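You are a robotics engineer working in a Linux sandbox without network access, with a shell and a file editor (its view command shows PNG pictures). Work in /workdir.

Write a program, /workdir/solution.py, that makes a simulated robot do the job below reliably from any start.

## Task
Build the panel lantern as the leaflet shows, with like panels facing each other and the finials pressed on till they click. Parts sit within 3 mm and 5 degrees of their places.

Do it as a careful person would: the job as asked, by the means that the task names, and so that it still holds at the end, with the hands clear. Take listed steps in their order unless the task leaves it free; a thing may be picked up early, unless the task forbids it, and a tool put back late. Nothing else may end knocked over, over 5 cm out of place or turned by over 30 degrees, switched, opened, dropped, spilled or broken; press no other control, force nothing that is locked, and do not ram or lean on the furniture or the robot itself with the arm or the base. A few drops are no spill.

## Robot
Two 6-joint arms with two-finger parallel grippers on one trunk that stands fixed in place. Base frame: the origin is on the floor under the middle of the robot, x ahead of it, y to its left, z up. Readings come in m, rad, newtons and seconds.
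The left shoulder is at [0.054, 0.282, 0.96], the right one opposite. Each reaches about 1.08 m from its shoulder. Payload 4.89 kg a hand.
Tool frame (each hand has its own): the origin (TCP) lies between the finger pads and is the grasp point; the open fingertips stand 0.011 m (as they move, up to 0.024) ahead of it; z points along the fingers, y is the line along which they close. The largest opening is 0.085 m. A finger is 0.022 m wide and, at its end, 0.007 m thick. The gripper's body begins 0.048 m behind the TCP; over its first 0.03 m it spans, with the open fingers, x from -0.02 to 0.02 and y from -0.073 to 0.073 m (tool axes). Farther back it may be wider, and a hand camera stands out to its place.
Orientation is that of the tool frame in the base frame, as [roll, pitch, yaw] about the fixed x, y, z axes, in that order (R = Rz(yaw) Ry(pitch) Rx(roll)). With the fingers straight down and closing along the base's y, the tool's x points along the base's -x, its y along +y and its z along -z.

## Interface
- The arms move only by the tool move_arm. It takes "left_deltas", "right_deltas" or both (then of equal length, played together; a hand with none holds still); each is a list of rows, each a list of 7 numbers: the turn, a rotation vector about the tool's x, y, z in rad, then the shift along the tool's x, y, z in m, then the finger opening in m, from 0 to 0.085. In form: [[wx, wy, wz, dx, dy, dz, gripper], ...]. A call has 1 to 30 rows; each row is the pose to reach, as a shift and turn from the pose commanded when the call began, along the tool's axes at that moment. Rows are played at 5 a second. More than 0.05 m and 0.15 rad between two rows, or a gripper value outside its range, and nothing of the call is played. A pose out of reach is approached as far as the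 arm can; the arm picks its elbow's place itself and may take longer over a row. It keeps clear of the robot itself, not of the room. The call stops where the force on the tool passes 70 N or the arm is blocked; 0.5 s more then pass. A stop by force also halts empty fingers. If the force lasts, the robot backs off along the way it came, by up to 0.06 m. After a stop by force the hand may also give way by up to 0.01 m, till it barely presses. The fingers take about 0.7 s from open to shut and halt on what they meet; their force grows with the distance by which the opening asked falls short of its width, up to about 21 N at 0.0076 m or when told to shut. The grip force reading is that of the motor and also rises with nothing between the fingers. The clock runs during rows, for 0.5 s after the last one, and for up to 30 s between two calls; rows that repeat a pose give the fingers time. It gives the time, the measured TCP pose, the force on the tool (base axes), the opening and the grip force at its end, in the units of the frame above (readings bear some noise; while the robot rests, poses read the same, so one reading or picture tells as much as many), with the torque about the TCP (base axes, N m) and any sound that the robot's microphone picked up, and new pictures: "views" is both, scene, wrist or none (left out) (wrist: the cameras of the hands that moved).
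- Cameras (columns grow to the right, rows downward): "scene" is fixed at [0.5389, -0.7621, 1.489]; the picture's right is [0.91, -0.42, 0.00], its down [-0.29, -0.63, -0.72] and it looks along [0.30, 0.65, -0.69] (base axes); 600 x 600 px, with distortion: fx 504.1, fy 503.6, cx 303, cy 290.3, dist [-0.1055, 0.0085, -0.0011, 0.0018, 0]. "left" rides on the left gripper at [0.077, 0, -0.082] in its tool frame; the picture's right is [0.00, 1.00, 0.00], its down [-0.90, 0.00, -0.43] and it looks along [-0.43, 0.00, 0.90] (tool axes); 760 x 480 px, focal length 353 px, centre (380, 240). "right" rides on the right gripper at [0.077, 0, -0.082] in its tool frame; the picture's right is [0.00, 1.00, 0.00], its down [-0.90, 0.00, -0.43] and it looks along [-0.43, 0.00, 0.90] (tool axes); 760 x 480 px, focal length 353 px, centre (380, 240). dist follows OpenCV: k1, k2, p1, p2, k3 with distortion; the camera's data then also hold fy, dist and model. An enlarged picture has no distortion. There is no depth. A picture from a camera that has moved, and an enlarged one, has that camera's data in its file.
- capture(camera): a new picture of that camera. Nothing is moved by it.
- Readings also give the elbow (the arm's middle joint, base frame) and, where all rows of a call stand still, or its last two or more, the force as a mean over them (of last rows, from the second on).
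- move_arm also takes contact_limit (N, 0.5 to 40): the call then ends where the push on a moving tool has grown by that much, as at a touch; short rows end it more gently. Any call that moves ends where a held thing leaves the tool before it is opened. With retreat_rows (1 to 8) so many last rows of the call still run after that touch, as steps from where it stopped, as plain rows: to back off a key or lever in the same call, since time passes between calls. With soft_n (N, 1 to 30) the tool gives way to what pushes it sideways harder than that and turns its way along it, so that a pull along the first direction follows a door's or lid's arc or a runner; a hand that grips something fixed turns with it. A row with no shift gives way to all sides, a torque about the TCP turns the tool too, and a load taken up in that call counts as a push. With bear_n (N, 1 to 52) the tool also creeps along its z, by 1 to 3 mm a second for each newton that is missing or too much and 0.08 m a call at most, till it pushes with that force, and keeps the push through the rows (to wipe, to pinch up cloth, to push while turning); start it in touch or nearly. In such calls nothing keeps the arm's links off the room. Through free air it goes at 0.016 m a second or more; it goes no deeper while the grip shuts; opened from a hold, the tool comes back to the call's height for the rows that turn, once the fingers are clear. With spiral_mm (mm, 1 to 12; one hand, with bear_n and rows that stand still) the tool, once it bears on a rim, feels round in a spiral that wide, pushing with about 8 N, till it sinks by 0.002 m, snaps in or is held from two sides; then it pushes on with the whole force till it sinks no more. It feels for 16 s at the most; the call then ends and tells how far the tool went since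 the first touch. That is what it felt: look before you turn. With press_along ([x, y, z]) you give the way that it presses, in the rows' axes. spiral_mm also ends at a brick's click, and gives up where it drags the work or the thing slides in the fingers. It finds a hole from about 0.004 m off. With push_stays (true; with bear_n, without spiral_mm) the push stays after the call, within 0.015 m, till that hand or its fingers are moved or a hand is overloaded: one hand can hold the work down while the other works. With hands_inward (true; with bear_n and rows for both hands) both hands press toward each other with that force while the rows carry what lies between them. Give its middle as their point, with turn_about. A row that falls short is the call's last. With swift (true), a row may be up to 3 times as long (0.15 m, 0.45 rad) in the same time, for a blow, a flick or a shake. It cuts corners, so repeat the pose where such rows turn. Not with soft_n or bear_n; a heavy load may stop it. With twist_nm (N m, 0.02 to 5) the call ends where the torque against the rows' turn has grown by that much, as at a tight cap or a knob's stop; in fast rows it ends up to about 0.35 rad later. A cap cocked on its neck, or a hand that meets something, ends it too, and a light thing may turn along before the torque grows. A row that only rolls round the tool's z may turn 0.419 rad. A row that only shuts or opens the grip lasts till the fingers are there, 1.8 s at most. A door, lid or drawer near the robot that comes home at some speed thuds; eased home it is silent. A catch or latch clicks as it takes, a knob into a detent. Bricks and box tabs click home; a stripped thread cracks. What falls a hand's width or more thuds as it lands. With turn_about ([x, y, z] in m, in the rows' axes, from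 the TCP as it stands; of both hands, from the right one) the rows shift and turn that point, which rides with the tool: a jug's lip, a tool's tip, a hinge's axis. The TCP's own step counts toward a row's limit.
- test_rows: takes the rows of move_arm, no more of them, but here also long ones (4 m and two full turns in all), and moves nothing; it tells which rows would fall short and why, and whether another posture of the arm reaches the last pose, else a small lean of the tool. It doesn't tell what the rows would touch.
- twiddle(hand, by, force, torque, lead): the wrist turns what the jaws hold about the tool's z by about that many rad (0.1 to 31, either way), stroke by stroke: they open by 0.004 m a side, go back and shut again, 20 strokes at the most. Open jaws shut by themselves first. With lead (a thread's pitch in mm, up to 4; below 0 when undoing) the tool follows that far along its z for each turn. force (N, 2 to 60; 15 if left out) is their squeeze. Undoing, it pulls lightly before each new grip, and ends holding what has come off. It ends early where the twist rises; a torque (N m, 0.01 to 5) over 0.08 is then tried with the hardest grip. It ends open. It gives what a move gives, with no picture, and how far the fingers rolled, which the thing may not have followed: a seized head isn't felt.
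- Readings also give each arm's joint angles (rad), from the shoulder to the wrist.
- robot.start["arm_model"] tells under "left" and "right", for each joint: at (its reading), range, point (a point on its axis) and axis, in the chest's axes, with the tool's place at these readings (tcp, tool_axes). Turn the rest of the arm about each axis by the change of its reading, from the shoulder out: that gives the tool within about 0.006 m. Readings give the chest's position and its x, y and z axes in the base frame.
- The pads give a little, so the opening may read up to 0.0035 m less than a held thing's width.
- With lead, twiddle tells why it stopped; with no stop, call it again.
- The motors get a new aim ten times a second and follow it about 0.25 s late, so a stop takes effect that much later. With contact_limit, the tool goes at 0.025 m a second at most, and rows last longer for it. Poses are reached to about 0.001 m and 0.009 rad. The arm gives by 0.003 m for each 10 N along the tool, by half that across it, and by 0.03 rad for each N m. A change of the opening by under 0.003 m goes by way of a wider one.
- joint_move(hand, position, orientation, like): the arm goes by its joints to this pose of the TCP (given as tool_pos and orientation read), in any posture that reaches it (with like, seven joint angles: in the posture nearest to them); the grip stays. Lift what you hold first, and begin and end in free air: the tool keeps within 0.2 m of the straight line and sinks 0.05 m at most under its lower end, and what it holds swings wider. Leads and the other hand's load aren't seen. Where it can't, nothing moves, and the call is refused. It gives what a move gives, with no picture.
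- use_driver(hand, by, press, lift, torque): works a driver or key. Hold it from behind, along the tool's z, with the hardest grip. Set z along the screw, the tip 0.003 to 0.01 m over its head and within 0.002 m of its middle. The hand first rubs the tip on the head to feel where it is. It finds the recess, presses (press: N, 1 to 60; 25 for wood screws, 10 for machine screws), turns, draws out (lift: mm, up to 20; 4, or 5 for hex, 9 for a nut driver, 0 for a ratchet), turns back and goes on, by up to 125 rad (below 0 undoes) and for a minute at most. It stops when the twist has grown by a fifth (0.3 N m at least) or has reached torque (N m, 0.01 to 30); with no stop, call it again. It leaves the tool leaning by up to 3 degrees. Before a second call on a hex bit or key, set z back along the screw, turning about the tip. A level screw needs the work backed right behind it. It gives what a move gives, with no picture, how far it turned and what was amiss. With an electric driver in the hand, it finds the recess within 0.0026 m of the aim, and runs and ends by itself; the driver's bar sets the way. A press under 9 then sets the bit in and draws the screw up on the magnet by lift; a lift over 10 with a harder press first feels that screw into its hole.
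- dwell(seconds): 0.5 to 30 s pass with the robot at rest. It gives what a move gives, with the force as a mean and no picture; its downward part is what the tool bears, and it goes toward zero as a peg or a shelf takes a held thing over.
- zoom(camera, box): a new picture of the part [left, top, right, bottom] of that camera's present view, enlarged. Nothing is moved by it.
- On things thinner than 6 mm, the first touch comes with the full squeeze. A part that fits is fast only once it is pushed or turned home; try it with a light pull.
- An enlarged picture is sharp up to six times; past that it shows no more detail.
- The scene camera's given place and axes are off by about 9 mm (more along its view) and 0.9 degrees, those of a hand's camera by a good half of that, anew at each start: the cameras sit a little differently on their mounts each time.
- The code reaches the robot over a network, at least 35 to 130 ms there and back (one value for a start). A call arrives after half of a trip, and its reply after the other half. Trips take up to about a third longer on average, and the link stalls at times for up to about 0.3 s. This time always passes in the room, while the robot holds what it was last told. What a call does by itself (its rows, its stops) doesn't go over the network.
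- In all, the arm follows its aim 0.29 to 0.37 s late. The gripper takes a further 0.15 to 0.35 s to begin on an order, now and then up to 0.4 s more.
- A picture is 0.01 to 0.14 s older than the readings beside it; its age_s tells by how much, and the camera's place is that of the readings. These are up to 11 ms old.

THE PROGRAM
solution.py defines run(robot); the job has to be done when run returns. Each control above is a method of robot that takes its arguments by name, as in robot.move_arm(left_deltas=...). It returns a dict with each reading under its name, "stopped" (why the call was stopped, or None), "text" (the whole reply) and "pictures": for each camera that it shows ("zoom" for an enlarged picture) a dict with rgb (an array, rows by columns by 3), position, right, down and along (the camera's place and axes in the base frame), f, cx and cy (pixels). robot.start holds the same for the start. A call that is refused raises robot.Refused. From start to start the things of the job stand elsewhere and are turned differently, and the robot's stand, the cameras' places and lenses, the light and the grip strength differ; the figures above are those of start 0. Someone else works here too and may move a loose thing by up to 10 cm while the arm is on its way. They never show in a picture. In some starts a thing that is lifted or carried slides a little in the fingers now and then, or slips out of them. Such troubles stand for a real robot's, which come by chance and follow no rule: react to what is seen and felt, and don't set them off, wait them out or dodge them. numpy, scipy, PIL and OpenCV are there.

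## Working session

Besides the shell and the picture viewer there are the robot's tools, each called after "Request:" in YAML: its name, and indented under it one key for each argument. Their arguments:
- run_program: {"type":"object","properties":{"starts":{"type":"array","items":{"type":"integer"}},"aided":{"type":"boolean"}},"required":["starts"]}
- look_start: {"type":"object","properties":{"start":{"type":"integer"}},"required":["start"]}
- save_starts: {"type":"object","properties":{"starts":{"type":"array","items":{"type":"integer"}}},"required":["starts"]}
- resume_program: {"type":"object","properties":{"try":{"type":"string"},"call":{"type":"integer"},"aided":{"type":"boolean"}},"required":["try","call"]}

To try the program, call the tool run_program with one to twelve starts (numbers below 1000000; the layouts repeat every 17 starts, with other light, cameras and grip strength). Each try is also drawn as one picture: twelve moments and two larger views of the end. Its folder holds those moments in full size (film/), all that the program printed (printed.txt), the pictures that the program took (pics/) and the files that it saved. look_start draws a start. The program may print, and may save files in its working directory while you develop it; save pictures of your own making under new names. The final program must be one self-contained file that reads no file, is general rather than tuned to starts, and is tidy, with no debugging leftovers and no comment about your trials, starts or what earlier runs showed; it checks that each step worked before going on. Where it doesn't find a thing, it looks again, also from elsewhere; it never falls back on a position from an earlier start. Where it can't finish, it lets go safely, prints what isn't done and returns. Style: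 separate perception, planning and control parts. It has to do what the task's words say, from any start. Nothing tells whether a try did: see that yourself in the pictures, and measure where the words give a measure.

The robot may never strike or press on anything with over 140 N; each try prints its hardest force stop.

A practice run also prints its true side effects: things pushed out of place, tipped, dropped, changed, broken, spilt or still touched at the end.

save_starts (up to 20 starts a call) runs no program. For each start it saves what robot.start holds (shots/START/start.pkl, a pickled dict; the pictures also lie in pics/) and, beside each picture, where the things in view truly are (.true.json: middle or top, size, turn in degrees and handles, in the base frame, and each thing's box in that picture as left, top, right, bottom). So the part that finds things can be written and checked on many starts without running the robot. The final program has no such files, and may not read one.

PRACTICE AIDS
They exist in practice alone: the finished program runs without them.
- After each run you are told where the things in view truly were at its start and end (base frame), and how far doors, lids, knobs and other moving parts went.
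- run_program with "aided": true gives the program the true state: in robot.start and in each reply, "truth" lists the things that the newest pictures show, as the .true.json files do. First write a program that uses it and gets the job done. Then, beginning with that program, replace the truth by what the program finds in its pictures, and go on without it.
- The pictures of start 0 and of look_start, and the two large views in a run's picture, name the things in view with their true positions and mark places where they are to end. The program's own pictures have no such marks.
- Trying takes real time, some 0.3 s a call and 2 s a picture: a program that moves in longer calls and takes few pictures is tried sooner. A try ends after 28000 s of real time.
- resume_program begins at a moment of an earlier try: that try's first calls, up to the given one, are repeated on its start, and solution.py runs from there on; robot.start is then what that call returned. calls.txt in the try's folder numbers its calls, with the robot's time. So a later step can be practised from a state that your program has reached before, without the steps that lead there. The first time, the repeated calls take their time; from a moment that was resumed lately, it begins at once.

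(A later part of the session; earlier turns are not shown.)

Request:
run_program:
  starts: [21,22,28,31,32,25,17,18,24,33]
  aided: true

```text
start 21: the program ran to its end; ended at 1042 s after 424 calls; force stops 0; side effects: none; picture: runs/021_start21/film.png
truly, at the start (base frame, m): battery candle middle [0.637, -0.429, 0.761], turned 65.0 degrees; opal chimney middle [0.749, -0.536, 0.777], turned 26.0 degrees; grooved post middle [0.719, 0.2, 0.835], turned -90.0 degrees; grooved post middle [0.784, 0.2, 0.835], turned -90.0 degrees; grooved post middle [0.849, 0.2, 0.835], turned -90.0 degrees; grooved post middle [0.914, 0.2, 0.835], turned -90.0 degrees; fabric panel middle [0.85, 0.09, 0.811], turned -90.0 degrees; fabric panel middle [0.718, 0.09, 0.812], turned -90.0 degrees; fabric panel middle [0.915, 0.09, 0.811], turned -90.0 degrees; fabric panel middle [0.785, 0.09, 0.811], turned -90.0 degrees; crown frame middle [0.864, -0.3, 0.769], turned -90.0 degrees; opal diffuser middle [0.896, -0.452, 0.765], turned 91.0 degrees; finial middle [0.709, -0.148, 0.764], turned 1.0 degrees; finial middle [0.732, -0.417, 0.764], turned -59.0 degrees; finial middle [0.718, -0.023, 0.764], turned -2.0 degrees; finial middle [0.68, -0.207, 0.764], turned 42.0 degrees
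truly, at the end (base frame, m): grooved post middle [0.927, -0.158, 0.839], turned -90.0 degrees; grooved post middle [0.927, -0.042, 0.839], turned -89.0 degrees; grooved post middle [0.811, -0.159, 0.839], turned 180.0 degrees; grooved post middle [0.811, -0.042, 0.839], turned 180.0 degrees; fabric panel middle [0.927, -0.101, 0.837], turned -90.0 degrees; fabric panel middle [0.869, -0.158, 0.837], turned -180.0 degrees; fabric panel middle [0.811, -0.1, 0.837], turned -90.0 degrees; fabric panel middle [0.869, -0.043, 0.837], turned 0.0 degrees; crown frame middle [0.869, -0.1, 0.903], turned -90.0 degrees; opal diffuser middle [0.869, -0.1, 0.915], turned 90.0 degrees; finial middle [0.927, -0.158, 0.921], turned 30.0 degrees; finial middle [0.811, -0.042, 0.921], turned -59.0 degrees; finial middle [0.927, -0.042, 0.921], turned -17.0 degrees; finial middle [0.811, -0.159, 0.921], turned 40.0 degrees
Trying again: the chimney slipped out of the fingers.
The lantern is built.
t 1042 s, cpu 165 s, 118 views, 424 calls, 417 MB

start 22: the program ran to its end; ended at 937 s after 388 calls; force stops 0; side effects: none; picture: runs/021_start22/film.png
truly, at the start (base frame, m): battery candle middle [0.678, -0.179, 0.773], turned 141.0 degrees; opal chimney middle [0.825, -0.264, 0.789], turned 109.0 degrees; grooved post middle [0.719, 0.4, 0.835], turned -90.0 degrees; grooved post middle [0.784, 0.4, 0.835], turned -90.0 degrees; grooved post middle [0.849, 0.4, 0.835], turned -90.0 degrees; grooved post middle [0.914, 0.4, 0.835], turned -90.0 degrees; fabric panel middle [0.85, 0.29, 0.811], turned -90.0 degrees; fabric panel middle [0.718, 0.29, 0.812], turned -90.0 degrees; fabric panel middle [0.915, 0.29, 0.811], turned -90.0 degrees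; fabric panel middle [0.785, 0.29, 0.811], turned -90.0 degrees; crown frame middle [0.864, -0.1, 0.769], turned -90.0 degrees; opal diffuser middle [0.932, -0.28, 0.765], turned -115.0 degrees; finial middle [0.815, 0.236, 0.764], turned 19.0 degrees; finial middle [0.651, -0.297, 0.752], turned 78.0 degrees; finial middle [0.649, -0.057, 0.752], turned -37.0 degrees; finial middle [0.804, -0.325, 0.752], turned 152.0 degrees
truly, at the end (base frame, m): grooved post middle [0.811, 0.041, 0.839], turned -91.0 degrees; grooved post middle [0.927, 0.042, 0.839], turned -90.0 degrees; grooved post middle [0.811, 0.158, 0.839], turned -90.0 degrees; grooved post middle [0.927, 0.157, 0.839], turned -89.0 degrees; fabric panel middle [0.927, 0.1, 0.837], turned -90.0 degrees; fabric panel middle [0.869, 0.157, 0.837], turned -1.0 degrees; fabric panel middle [0.811, 0.1, 0.837], turned -90.0 degrees; fabric panel middle [0.868, 0.041, 0.837], turned 0.0 degrees; crown frame middle [0.869, 0.1, 0.903], turned -90.0 degrees; opal diffuser middle [0.869, 0.1, 0.915], turned -90.0 degrees; finial middle [0.927, 0.042, 0.921], turned 3.0 degrees; finial middle [0.811, 0.041, 0.921], turned 106.0 degrees; finial middle [0.927, 0.157, 0.921], turned -23.0 degrees; finial middle [0.811, 0.158, 0.921], turned 76.0 degrees
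The lantern is built.
t 937 s, cpu 138 s, 117 views, 388 calls, 254 MB

start 28: the program ran to its end; ended at 662 s after 300 calls; force stops 0; side effects: none; picture: runs/021_start28/film.png
truly, at the start (base frame, m): battery candle middle [0.728, 0.165, 0.773], turned 179.0 degrees; opal chimney middle [0.783, -0.402, 0.789], turned 144.0 degrees; grooved post middle [0.769, 0.3, 0.835], turned -90.0 degrees; grooved post middle [0.834, 0.3, 0.835], turned -90.0 degrees; grooved post middle [0.899, 0.3, 0.835], turned -90.0 degrees; grooved post middle [0.964, 0.3, 0.835], turned -90.0 degrees; fabric panel middle [0.9, 0.19, 0.811], turned -90.0 degrees; fabric panel middle [0.768, 0.19, 0.811], turned -90.0 degrees; fabric panel middle [0.965, 0.19, 0.811], turned -90.0 degrees; fabric panel middle [0.835, 0.19, 0.811], turned -90.0 degrees; crown frame middle [0.914, -0.2, 0.769], turned -90.0 degrees; opal diffuser middle [0.953, -0.425, 0.763], turned -20.0 degrees; finial middle [0.687, -0.198, 0.752], turned 103.0 degrees; finial middle [0.792, -0.182, 0.764], turned -22.0 degrees; finial middle [0.701, -0.124, 0.752], turned 104.0 degrees; finial middle [0.729, -0.041, 0.764], turned -91.0 degrees
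truly, at the end (base frame, m): battery candle middle [0.918, -0.001, 0.799], turned 179.0 degrees; opal chimney middle [0.919, -0.001, 0.815], turned 175.0 degrees; grooved post middle [0.924, -0.058, 0.833], turned -90.0 degrees; grooved post middle [0.977, 0.058, 0.839], turned -88.0 degrees; grooved post middle [0.858, -0.058, 0.839], turned -90.0 degrees; grooved post middle [0.861, 0.058, 0.839], turned -90.0 degrees; fabric panel middle [1.042, 0.003, 0.762], turned -84.0 degrees; fabric panel middle [0.771, 0.198, 0.811], turned -90.0 degrees; fabric panel middle [0.757, 0.102, 0.793], turned -4.0 degrees; fabric panel middle [0.834, 0.19, 0.811], turned -90.0 degrees; crown frame middle [0.914, -0.2, 0.769], turned -90.0 degrees; opal diffuser middle [0.953, -0.425, 0.763], turned -20.0 degrees; finial middle [0.687, -0.198, 0.752], turned 103.0 degrees; finial middle [0.792, -0.182, 0.764], turned -22.0 degrees; finial middle [0.701, -0.124, 0.752], turned 104.0 degrees; finial middle [0.729, -0.041, 0.764], turned -91.0 degrees
Trying again: the blue panel does not sit in its place.
Trying again: the blue panel has slid so that its place is out of reach.
Trying again: the blue panel cannot be taken straight to its place.
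Trying again: no blue panel is to be found.
Trying again: no blue panel is to be found.
Trying again: no blue panel is to be found.
Giving up: the blue panel could not be fitted.
Not done: blue panel, blue panel, red panel, red panel, crown, diffuser, finial, finial, finial, finial.
t 662 s, cpu 91 s, 71 views, 300 calls, 394 MB

start 31: the program ran to its end; ended at 600 s after 254 calls; force stops 0; side effects: none; picture: runs/021_start31/film.png
truly, at the start (base frame, m): battery candle middle [0.742, -0.186, 0.773], turned 158.0 degrees; opal chimney middle [0.675, -0.299, 0.789], turned 82.0 degrees; grooved post middle [0.719, 0.35, 0.835], turned -90.0 degrees; grooved post middle [0.784, 0.35, 0.835], turned -90.0 degrees; grooved post middle [0.849, 0.35, 0.835], turned -90.0 degrees; grooved post middle [0.914, 0.35, 0.835], turned -90.0 degrees; fabric panel middle [0.85, 0.24, 0.811], turned -90.0 degrees; fabric panel middle [0.718, 0.24, 0.811], turned -90.0 degrees; fabric panel middle [0.915, 0.24, 0.811], turned -90.0 degrees; fabric panel middle [0.785, 0.24, 0.811], turned -90.0 degrees; crown frame middle [0.864, -0.15, 0.769], turned -90.0 degrees; opal diffuser middle [0.831, -0.312, 0.765], turned -25.0 degrees; finial middle [0.717, -0.355, 0.764], turned 151.0 degrees; finial middle [0.756, -0.05, 0.764], turned -147.0 degrees; finial middle [0.663, -0.041, 0.752], turned -81.0 degrees; finial middle [0.988, -0.174, 0.752], turned -107.0 degrees
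truly, at the end (base frame, m): battery candle middle [0.869, 0.05, 0.799], turned -172.0 degrees; opal chimney middle [0.869, 0.05, 0.815], turned 112.0 degrees; grooved post middle [0.927, -0.009, 0.839], turned -90.0 degrees; grooved post middle [0.811, -0.008, 0.839], turned -90.0 degrees; grooved post middle [0.927, 0.107, 0.839], turned -90.0 degrees; grooved post middle [0.811, 0.108, 0.839], turned -90.0 degrees; fabric panel middle [0.811, 0.049, 0.837], turned -90.0 degrees; fabric panel middle [0.869, 0.107, 0.837], turned 0.0 degrees; fabric panel middle [0.927, 0.049, 0.837], turned -90.0 degrees; fabric panel middle [0.868, -0.009, 0.837], turned 0.0 degrees; crown frame middle [0.826, -0.156, 0.769], turned -89.0 degrees; opal diffuser middle [0.831, -0.312, 0.765], turned -25.0 degrees; finial middle [0.717, -0.355, 0.764], turned 151.0 degrees; finial middle [0.756, -0.05, 0.764], turned -147.0 degrees; finial middle [0.663, -0.041, 0.752], turned -81.0 degrees; finial middle [0.988, -0.174, 0.752], turned -107.0 degrees
Trying again: the crown slipped out of the fingers.
Trying again: no crown is to be found.
Trying again: no crown is to be found.
Trying again: no crown is to be found.
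Trying again: no crown is to be found.
Trying again: no crown is to be found.
Giving up: the crown could not be fitted.
Not done: crown, diffuser, finial, finial, finial, finial.
t 600 s, cpu 91 s, 75 views, 254 calls, 374 MB

start 32: the program ran to its end; ended at 1034 s after 421 calls; force stops 0; side effects: none; picture: runs/021_start32/film.png
truly, at the start (base frame, m): battery candle middle [0.723, 0.143, 0.773], turned 55.0 degrees; opal chimney middle [0.71, -0.435, 0.766], turned -9.0 degrees; grooved post middle [0.719, 0.35, 0.835], turned -90.0 degrees; grooved post middle [0.784, 0.35, 0.835], turned -90.0 degrees; grooved post middle [0.849, 0.35, 0.835], turned -90.0 degrees; grooved post middle [0.914, 0.35, 0.835], turned -90.0 degrees; fabric panel middle [0.85, 0.24, 0.811], turned -90.0 degrees; fabric panel middle [0.718, 0.24, 0.811], turned -90.0 degrees; fabric panel middle [0.915, 0.24, 0.811], turned -90.0 degrees; fabric panel middle [0.785, 0.24, 0.811], turned -90.0 degrees; crown frame middle [0.864, -0.15, 0.769], turned -90.0 degrees; opal diffuser middle [0.832, -0.373, 0.763], turned -10.0 degrees; finial middle [0.849, 0.164, 0.764], turned -4.0 degrees; finial middle [0.922, -0.301, 0.764], turned -15.0 degrees; finial middle [0.752, -0.287, 0.764], turned 9.0 degrees; finial middle [0.693, -0.026, 0.764], turned -75.0 degrees
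truly, at the end (base frame, m): battery candle middle [0.869, 0.049, 0.799], turned 39.0 degrees; grooved post middle [0.927, -0.009, 0.839], turned -90.0 degrees; grooved post middle [0.811, -0.009, 0.839], turned -90.0 degrees; grooved post middle [0.927, 0.107, 0.839], turned -90.0 degrees; grooved post middle [0.811, 0.107, 0.839], turned -90.0 degrees; fabric panel middle [0.811, 0.049, 0.837], turned -90.0 degrees; fabric panel middle [0.869, 0.107, 0.837], turned 0.0 degrees; fabric panel middle [0.927, 0.049, 0.837], turned -90.0 degrees; fabric panel middle [0.87, -0.009, 0.837], turned 0.0 degrees; crown frame middle [0.869, 0.049, 0.903], turned -90.0 degrees; opal diffuser middle [0.869, 0.05, 0.915], turned -1.0 degrees; finial middle [0.927, -0.009, 0.921], turned 23.0 degrees; finial middle [0.811, 0.107, 0.921], turned -1.0 degrees; finial middle [0.811, -0.009, 0.921], turned 39.0 degrees; finial middle [0.927, 0.107, 0.921], turned -30.0 degrees
The lantern is built.
t 1034 s, cpu 161 s, 121 views, 421 calls, 410 MB

start 25: the program ran to its end; ended at 1148 s after 488 calls; force stops 0; side effects: none; picture: runs/021_start25/film.png
truly, at the start (base frame, m): battery candle middle [0.701, 0.187, 0.773], turned -128.0 degrees; opal chimney middle [0.679, -0.003, 0.789], turned 25.0 degrees; grooved post middle [0.719, 0.4, 0.835], turned -90.0 degrees; grooved post middle [0.784, 0.4, 0.835], turned -90.0 degrees; grooved post middle [0.849, 0.4, 0.835], turned -90.0 degrees; grooved post middle [0.914, 0.4, 0.835], turned -90.0 degrees; fabric panel middle [0.85, 0.29, 0.811], turned -90.0 degrees; fabric panel middle [0.718, 0.29, 0.811], turned -90.0 degrees; fabric panel middle [0.915, 0.29, 0.811], turned -90.0 degrees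; fabric panel middle [0.785, 0.29, 0.811], turned -90.0 degrees; crown frame middle [0.864, -0.1, 0.769], turned -90.0 degrees; opal diffuser middle [0.727, -0.282, 0.765], turned -94.0 degrees; finial middle [0.976, 0.043, 0.752], turned -51.0 degrees; finial middle [0.742, 0.015, 0.764], turned 149.0 degrees; finial middle [0.877, -0.203, 0.764], turned 123.0 degrees; finial middle [0.854, -0.306, 0.764], turned 28.0 degrees
truly, at the end (base frame, m): battery candle middle [0.868, 0.1, 0.799], turned -161.0 degrees; opal chimney middle [0.869, 0.1, 0.815], turned 39.0 degrees; grooved post middle [0.811, 0.042, 0.839], turned -91.0 degrees; grooved post middle [0.927, 0.042, 0.839], turned -90.0 degrees; grooved post middle [0.811, 0.158, 0.839], turned -90.0 degrees; grooved post middle [0.927, 0.158, 0.839], turned -90.0 degrees; fabric panel middle [0.927, 0.1, 0.837], turned -90.0 degrees; fabric panel middle [0.869, 0.158, 0.837], turned 0.0 degrees; fabric panel middle [0.811, 0.1, 0.837], turned -90.0 degrees; fabric panel middle [0.869, 0.041, 0.837], turned 0.0 degrees; crown frame middle [0.869, 0.1, 0.903], turned -90.0 degrees; opal diffuser middle [0.869, 0.1, 0.916], turned -90.0 degrees; finial middle [0.927, 0.041, 0.921], turned -56.0 degrees; finial middle [0.927, 0.158, 0.921], turned 165.0 degrees; finial middle [0.811, 0.042, 0.921], turned 139.0 degrees; finial middle [0.811, 0.158, 0.921], turned -67.0 degrees
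Trying again: the diffuser slipped out of the fingers.
Trying again: the finial is not where it was.
Trying again: the finial slipped out of the fingers.
The lantern is built.
t 1148 s, cpu 171 s, 145 views, 488 calls, 373 MB

start 17: the program ran to its end; ended at 970 s after 398 calls; force stops 0; side effects: none; picture: runs/021_start17/film.png
truly, at the start (base frame, m): battery candle middle [0.705, 0.177, 0.767], turned 114.0 degrees; opal chimney middle [0.707, -0.474, 0.765], turned 162.0 degrees; grooved post middle [0.769, 0.3, 0.835], turned -90.0 degrees; grooved post middle [0.834, 0.3, 0.835], turned -90.0 degrees; grooved post middle [0.899, 0.3, 0.835], turned -90.0 degrees; grooved post middle [0.964, 0.3, 0.835], turned -90.0 degrees; fabric panel middle [0.9, 0.19, 0.811], turned -90.0 degrees; fabric panel middle [0.768, 0.19, 0.812], turned -90.0 degrees; fabric panel middle [0.965, 0.19, 0.811], turned -90.0 degrees; fabric panel middle [0.835, 0.19, 0.811], turned -90.0 degrees; crown frame middle [0.914, -0.2, 0.769], turned -90.0 degrees; opal diffuser middle [0.895, -0.451, 0.76], turned 117.0 degrees; finial middle [0.728, -0.346, 0.764], turned -95.0 degrees; finial middle [0.766, -0.036, 0.764], turned 123.0 degrees; finial middle [0.841, -0.338, 0.764], turned 104.0 degrees; finial middle [0.91, -0.319, 0.764], turned -122.0 degrees
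truly, at the end (base frame, m): battery candle middle [0.919, 0.0, 0.799], turned 102.0 degrees; grooved post middle [0.977, -0.058, 0.839], turned -90.0 degrees; grooved post middle [0.977, 0.058, 0.839], turned -90.0 degrees; grooved post middle [0.861, -0.058, 0.839], turned -90.0 degrees; grooved post middle [0.861, 0.058, 0.839], turned -89.0 degrees; fabric panel middle [0.977, 0.0, 0.837], turned -90.0 degrees; fabric panel middle [0.918, -0.058, 0.837], turned 180.0 degrees; fabric panel middle [0.861, 0.0, 0.837], turned -90.0 degrees; fabric panel middle [0.919, 0.058, 0.837], turned 0.0 degrees; crown frame middle [0.919, 0.0, 0.903], turned -90.0 degrees; opal diffuser middle [0.919, 0.0, 0.915], turned 180.0 degrees; finial middle [0.977, 0.058, 0.921], turned -96.0 degrees; finial middle [0.977, -0.058, 0.921], turned 139.0 degrees; finial middle [0.861, -0.058, 0.921], turned 120.0 degrees; finial middle [0.861, 0.058, 0.921], turned -121.0 degrees
The lantern is built.
t 970 s, cpu 144 s, 111 views, 398 calls, 414 MB

start 18: the program ran to its end; ended at 1077 s after 442 calls; force stops 0; side effects: none; picture: runs/021_start18/film.png
truly, at the start (base frame, m): battery candle middle [0.655, -0.078, 0.767], turned -30.0 degrees; opal chimney middle [0.682, -0.307, 0.789], turned 22.0 degrees; grooved post middle [0.719, 0.3, 0.835], turned -90.0 degrees; grooved post middle [0.784, 0.3, 0.835], turned -90.0 degrees; grooved post middle [0.849, 0.3, 0.835], turned -90.0 degrees; grooved post middle [0.914, 0.3, 0.835], turned -90.0 degrees; fabric panel middle [0.85, 0.19, 0.811], turned -90.0 degrees; fabric panel middle [0.718, 0.19, 0.811], turned -90.0 degrees; fabric panel middle [0.915, 0.19, 0.811], turned -90.0 degrees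; fabric panel middle [0.785, 0.19, 0.811], turned -90.0 degrees; crown frame middle [0.864, -0.2, 0.769], turned -90.0 degrees; opal diffuser middle [0.745, -0.403, 0.765], turned 4.0 degrees; finial middle [0.761, 0.05, 0.764], turned -164.0 degrees; finial middle [0.738, -0.255, 0.764], turned 95.0 degrees; finial middle [0.726, 0.067, 0.764], turned -92.0 degrees; finial middle [1.019, -0.271, 0.75], turned -17.0 degrees
truly, at the end (base frame, m): battery candle middle [0.868, -0.001, 0.799], turned 1.0 degrees; grooved post middle [0.811, -0.058, 0.839], turned 180.0 degrees; grooved post middle [0.927, 0.057, 0.839], turned -89.0 degrees; grooved post middle [0.927, -0.059, 0.839], turned 0.0 degrees; grooved post middle [0.811, 0.057, 0.839], turned -90.0 degrees; fabric panel middle [0.811, -0.001, 0.837], turned -90.0 degrees; fabric panel middle [0.868, -0.059, 0.837], turned -180.0 degrees; fabric panel middle [0.927, -0.001, 0.837], turned -90.0 degrees; fabric panel middle [0.869, 0.058, 0.837], turned 0.0 degrees; crown frame middle [0.868, 0.0, 0.903], turned -90.0 degrees; opal diffuser middle [0.869, 0.001, 0.915], turned 0.0 degrees; finial middle [0.811, -0.058, 0.921], turned -148.0 degrees; finial middle [0.927, -0.059, 0.921], turned -130.0 degrees; finial middle [0.927, 0.057, 0.921], turned -46.0 degrees; finial middle [0.811, 0.057, 0.921], turned 66.0 degrees
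Trying again: the finial is not where it was.
The lantern is built.
t 1077 s, cpu 178 s, 130 views, 442 calls, 356 MB

start 24: the program ran to its end; ended at 998 s after 392 calls; force stops 0; side effects: none; picture: runs/021_start24/film.png
truly, at the start (base frame, m): battery candle middle [0.642, 0.234, 0.761], turned -120.0 degrees; opal chimney middle [0.724, -0.141, 0.789], turned 12.0 degrees; grooved post middle [0.719, 0.3, 0.835], turned -90.0 degrees; grooved post middle [0.784, 0.3, 0.835], turned -90.0 degrees; grooved post middle [0.849, 0.3, 0.835], turned -90.0 degrees; grooved post middle [0.914, 0.3, 0.835], turned -90.0 degrees; fabric panel middle [0.85, 0.19, 0.811], turned -90.0 degrees; fabric panel middle [0.718, 0.19, 0.812], turned -90.0 degrees; fabric panel middle [0.915, 0.19, 0.811], turned -90.0 degrees; fabric panel middle [0.785, 0.19, 0.811], turned -90.0 degrees; crown frame middle [0.864, -0.2, 0.769], turned -90.0 degrees; opal diffuser middle [0.894, -0.446, 0.761], turned -113.0 degrees; finial middle [1.007, -0.107, 0.752], turned 124.0 degrees; finial middle [0.638, -0.082, 0.752], turned -67.0 degrees; finial middle [0.718, 0.027, 0.764], turned 107.0 degrees; finial middle [0.646, -0.031, 0.752], turned -24.0 degrees
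truly, at the end (base frame, m): battery candle middle [0.869, 0.0, 0.799], turned -120.0 degrees; opal chimney middle [0.869, 0.0, 0.815], turned 27.0 degrees; grooved post middle [0.811, -0.058, 0.839], turned 180.0 degrees; grooved post middle [0.927, 0.057, 0.839], turned -90.0 degrees; grooved post middle [0.927, -0.058, 0.839], turned -2.0 degrees; grooved post middle [0.811, 0.057, 0.839], turned -90.0 degrees; fabric panel middle [0.811, -0.001, 0.837], turned -90.0 degrees; fabric panel middle [0.869, -0.058, 0.837], turned -179.0 degrees; fabric panel middle [0.927, -0.001, 0.837], turned -90.0 degrees; fabric panel middle [0.869, 0.058, 0.837], turned 0.0 degrees; crown frame middle [0.869, 0.0, 0.903], turned -90.0 degrees; opal diffuser middle [0.869, 0.0, 0.915], turned -90.0 degrees; finial middle [0.811, 0.057, 0.921], turned 170.0 degrees; finial middle [0.811, -0.058, 0.921], turned -67.0 degrees; finial middle [0.927, -0.058, 0.921], turned 46.0 degrees; finial middle [0.927, 0.057, 0.921], turned 6.0 degrees
The lantern is built.
t 998 s, cpu 160 s, 114 views, 392 calls, 392 MB

start 33: the program ran to its end; ended at 933 s after 393 calls; force stops 0; side effects: none; picture: runs/021_start33/film.png
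truly, at the start (base frame, m): battery candle middle [0.653, -0.121, 0.767], turned -167.0 degrees; opal chimney middle [0.819, -0.342, 0.782], turned -180.0 degrees; grooved post middle [0.719, 0.4, 0.835], turned -90.0 degrees; grooved post middle [0.784, 0.4, 0.835], turned -90.0 degrees; grooved post middle [0.849, 0.4, 0.835], turned -90.0 degrees; grooved post middle [0.914, 0.4, 0.835], turned -90.0 degrees; fabric panel middle [0.85, 0.29, 0.811], turned -90.0 degrees; fabric panel middle [0.718, 0.29, 0.811], turned -90.0 degrees; fabric panel middle [0.915, 0.29, 0.811], turned -90.0 degrees; fabric panel middle [0.785, 0.29, 0.811], turned -90.0 degrees; crown frame middle [0.864, -0.1, 0.769], turned -90.0 degrees; opal diffuser middle [0.703, -0.295, 0.765], turned -95.0 degrees; finial middle [0.641, -0.057, 0.752], turned -17.0 degrees; finial middle [0.742, 0.116, 0.764], turned -127.0 degrees; finial middle [0.68, 0.142, 0.764], turned -85.0 degrees; finial middle [0.658, -0.203, 0.752], turned 102.0 degrees
truly, at the end (base frame, m): battery candle middle [0.869, 0.099, 0.799], turned -139.0 degrees; grooved post middle [0.811, 0.042, 0.839], turned -90.0 degrees; grooved post middle [0.927, 0.041, 0.839], turned -89.0 degrees; grooved post middle [0.811, 0.158, 0.839], turned -90.0 degrees; grooved post middle [0.927, 0.157, 0.839], turned -89.0 degrees; fabric panel middle [0.927, 0.099, 0.837], turned -90.0 degrees; fabric panel middle [0.868, 0.157, 0.837], turned -1.0 degrees; fabric panel middle [0.811, 0.1, 0.837], turned -90.0 degrees; fabric panel middle [0.869, 0.041, 0.837], turned 0.0 degrees; crown frame middle [0.869, 0.1, 0.903], turned -90.0 degrees; opal diffuser middle [0.87, 0.1, 0.915], turned -90.0 degrees; finial middle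 [0.811, 0.042, 0.921], turned -17.0 degrees; finial middle [0.927, 0.041, 0.921], turned -127.0 degrees; finial middle [0.927, 0.157, 0.921], turned -55.0 degrees; finial middle [0.811, 0.158, 0.921], turned 132.0 degrees
The lantern is built.
t 933 s, cpu 162 s, 114 views, 393 calls, 413 MB
```

```bash
cd /workdir/work; ls; wc -l src/*; cat /workdir/runs/021_start28/printed.txt | tail -40; cat /workdir/runs/021_start31/printed.txt | tail -30
```

```text
ba1.py
base.py
big.py
build.py
cal.pkl
col1.py
d102.png
d103.png
d104.png
d106.png
d108.png
d109.png
d110.png
d111.png
d112.png
d114.png
d117.png
d118.png
data.py
dev.py
e10.py
e11.py
e12.py
e13.py
e14.py
e15.py
e16.py
e17.py
e8.py
e9.py
ed.py
kin.py
layouts.py
lg.sh
m.png
m0.png
m1.png
m2.png
mont.py
o1.txt
o2.txt
p1.txt
p2.txt
reach1.py
rec.py
sol.py
src
src_019
src_v0
st.py
t_8.py
t_bias.py
t_bl.py
t_cal.py
t_col.py
t_det.py
t_dim.py
t_dr.py
t_dr2.py
t_err.py
t_far.py
t_fin.py
t_gam.py
t_kf.py
t_kf2.py
t_l1.py
t_ov.py
t_plan.py
t_r0.py
t_sl.py
t_sl2.py
t_sp.py
t_sup.py
t_w.py
t_w2.py
t_w3.py
viz.py
  157 src/a_geometry.py
  201 src/b_parts.py
  104 src/c1_robot.py
   47 src/c2_scene.py
  203 src/d1_views.py
  189 src/d2_survey.py
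  262 src/e1_grasps.py
  126 src/e2_paths.py
  157 src/f1_arm.py
  173 src/f2_hands.py
  248 src/g_job.py
 1867 total
Trying again: the blue panel does not sit in its place.
Trying again: the blue panel has slid so that its place is out of reach.
Trying again: the blue panel cannot be taken straight to its place.
Trying again: no blue panel is to be found.
Trying again: no blue panel is to be found.
Trying again: no blue panel is to be found.
Giving up: the blue panel could not be fitted.
Not done: blue panel, blue panel, red panel, red panel, crown, diffuser, finial, finial, finial, finial.
t 662 s, cpu 91 s, 71 views, 300 calls, 394 MB
Trying again: the crown slipped out of the fingers.
Trying again: no crown is to be found.
Trying again: no crown is to be found.
Trying again: no crown is to be found.
Trying again: no crown is to be found.
Trying again: no crown is to be found.
Giving up: the crown could not be fitted.
Not done: crown, diffuser, finial, finial, finial, finial.
t 600 s, cpu 91 s, 75 views, 254 calls, 374 MB
```

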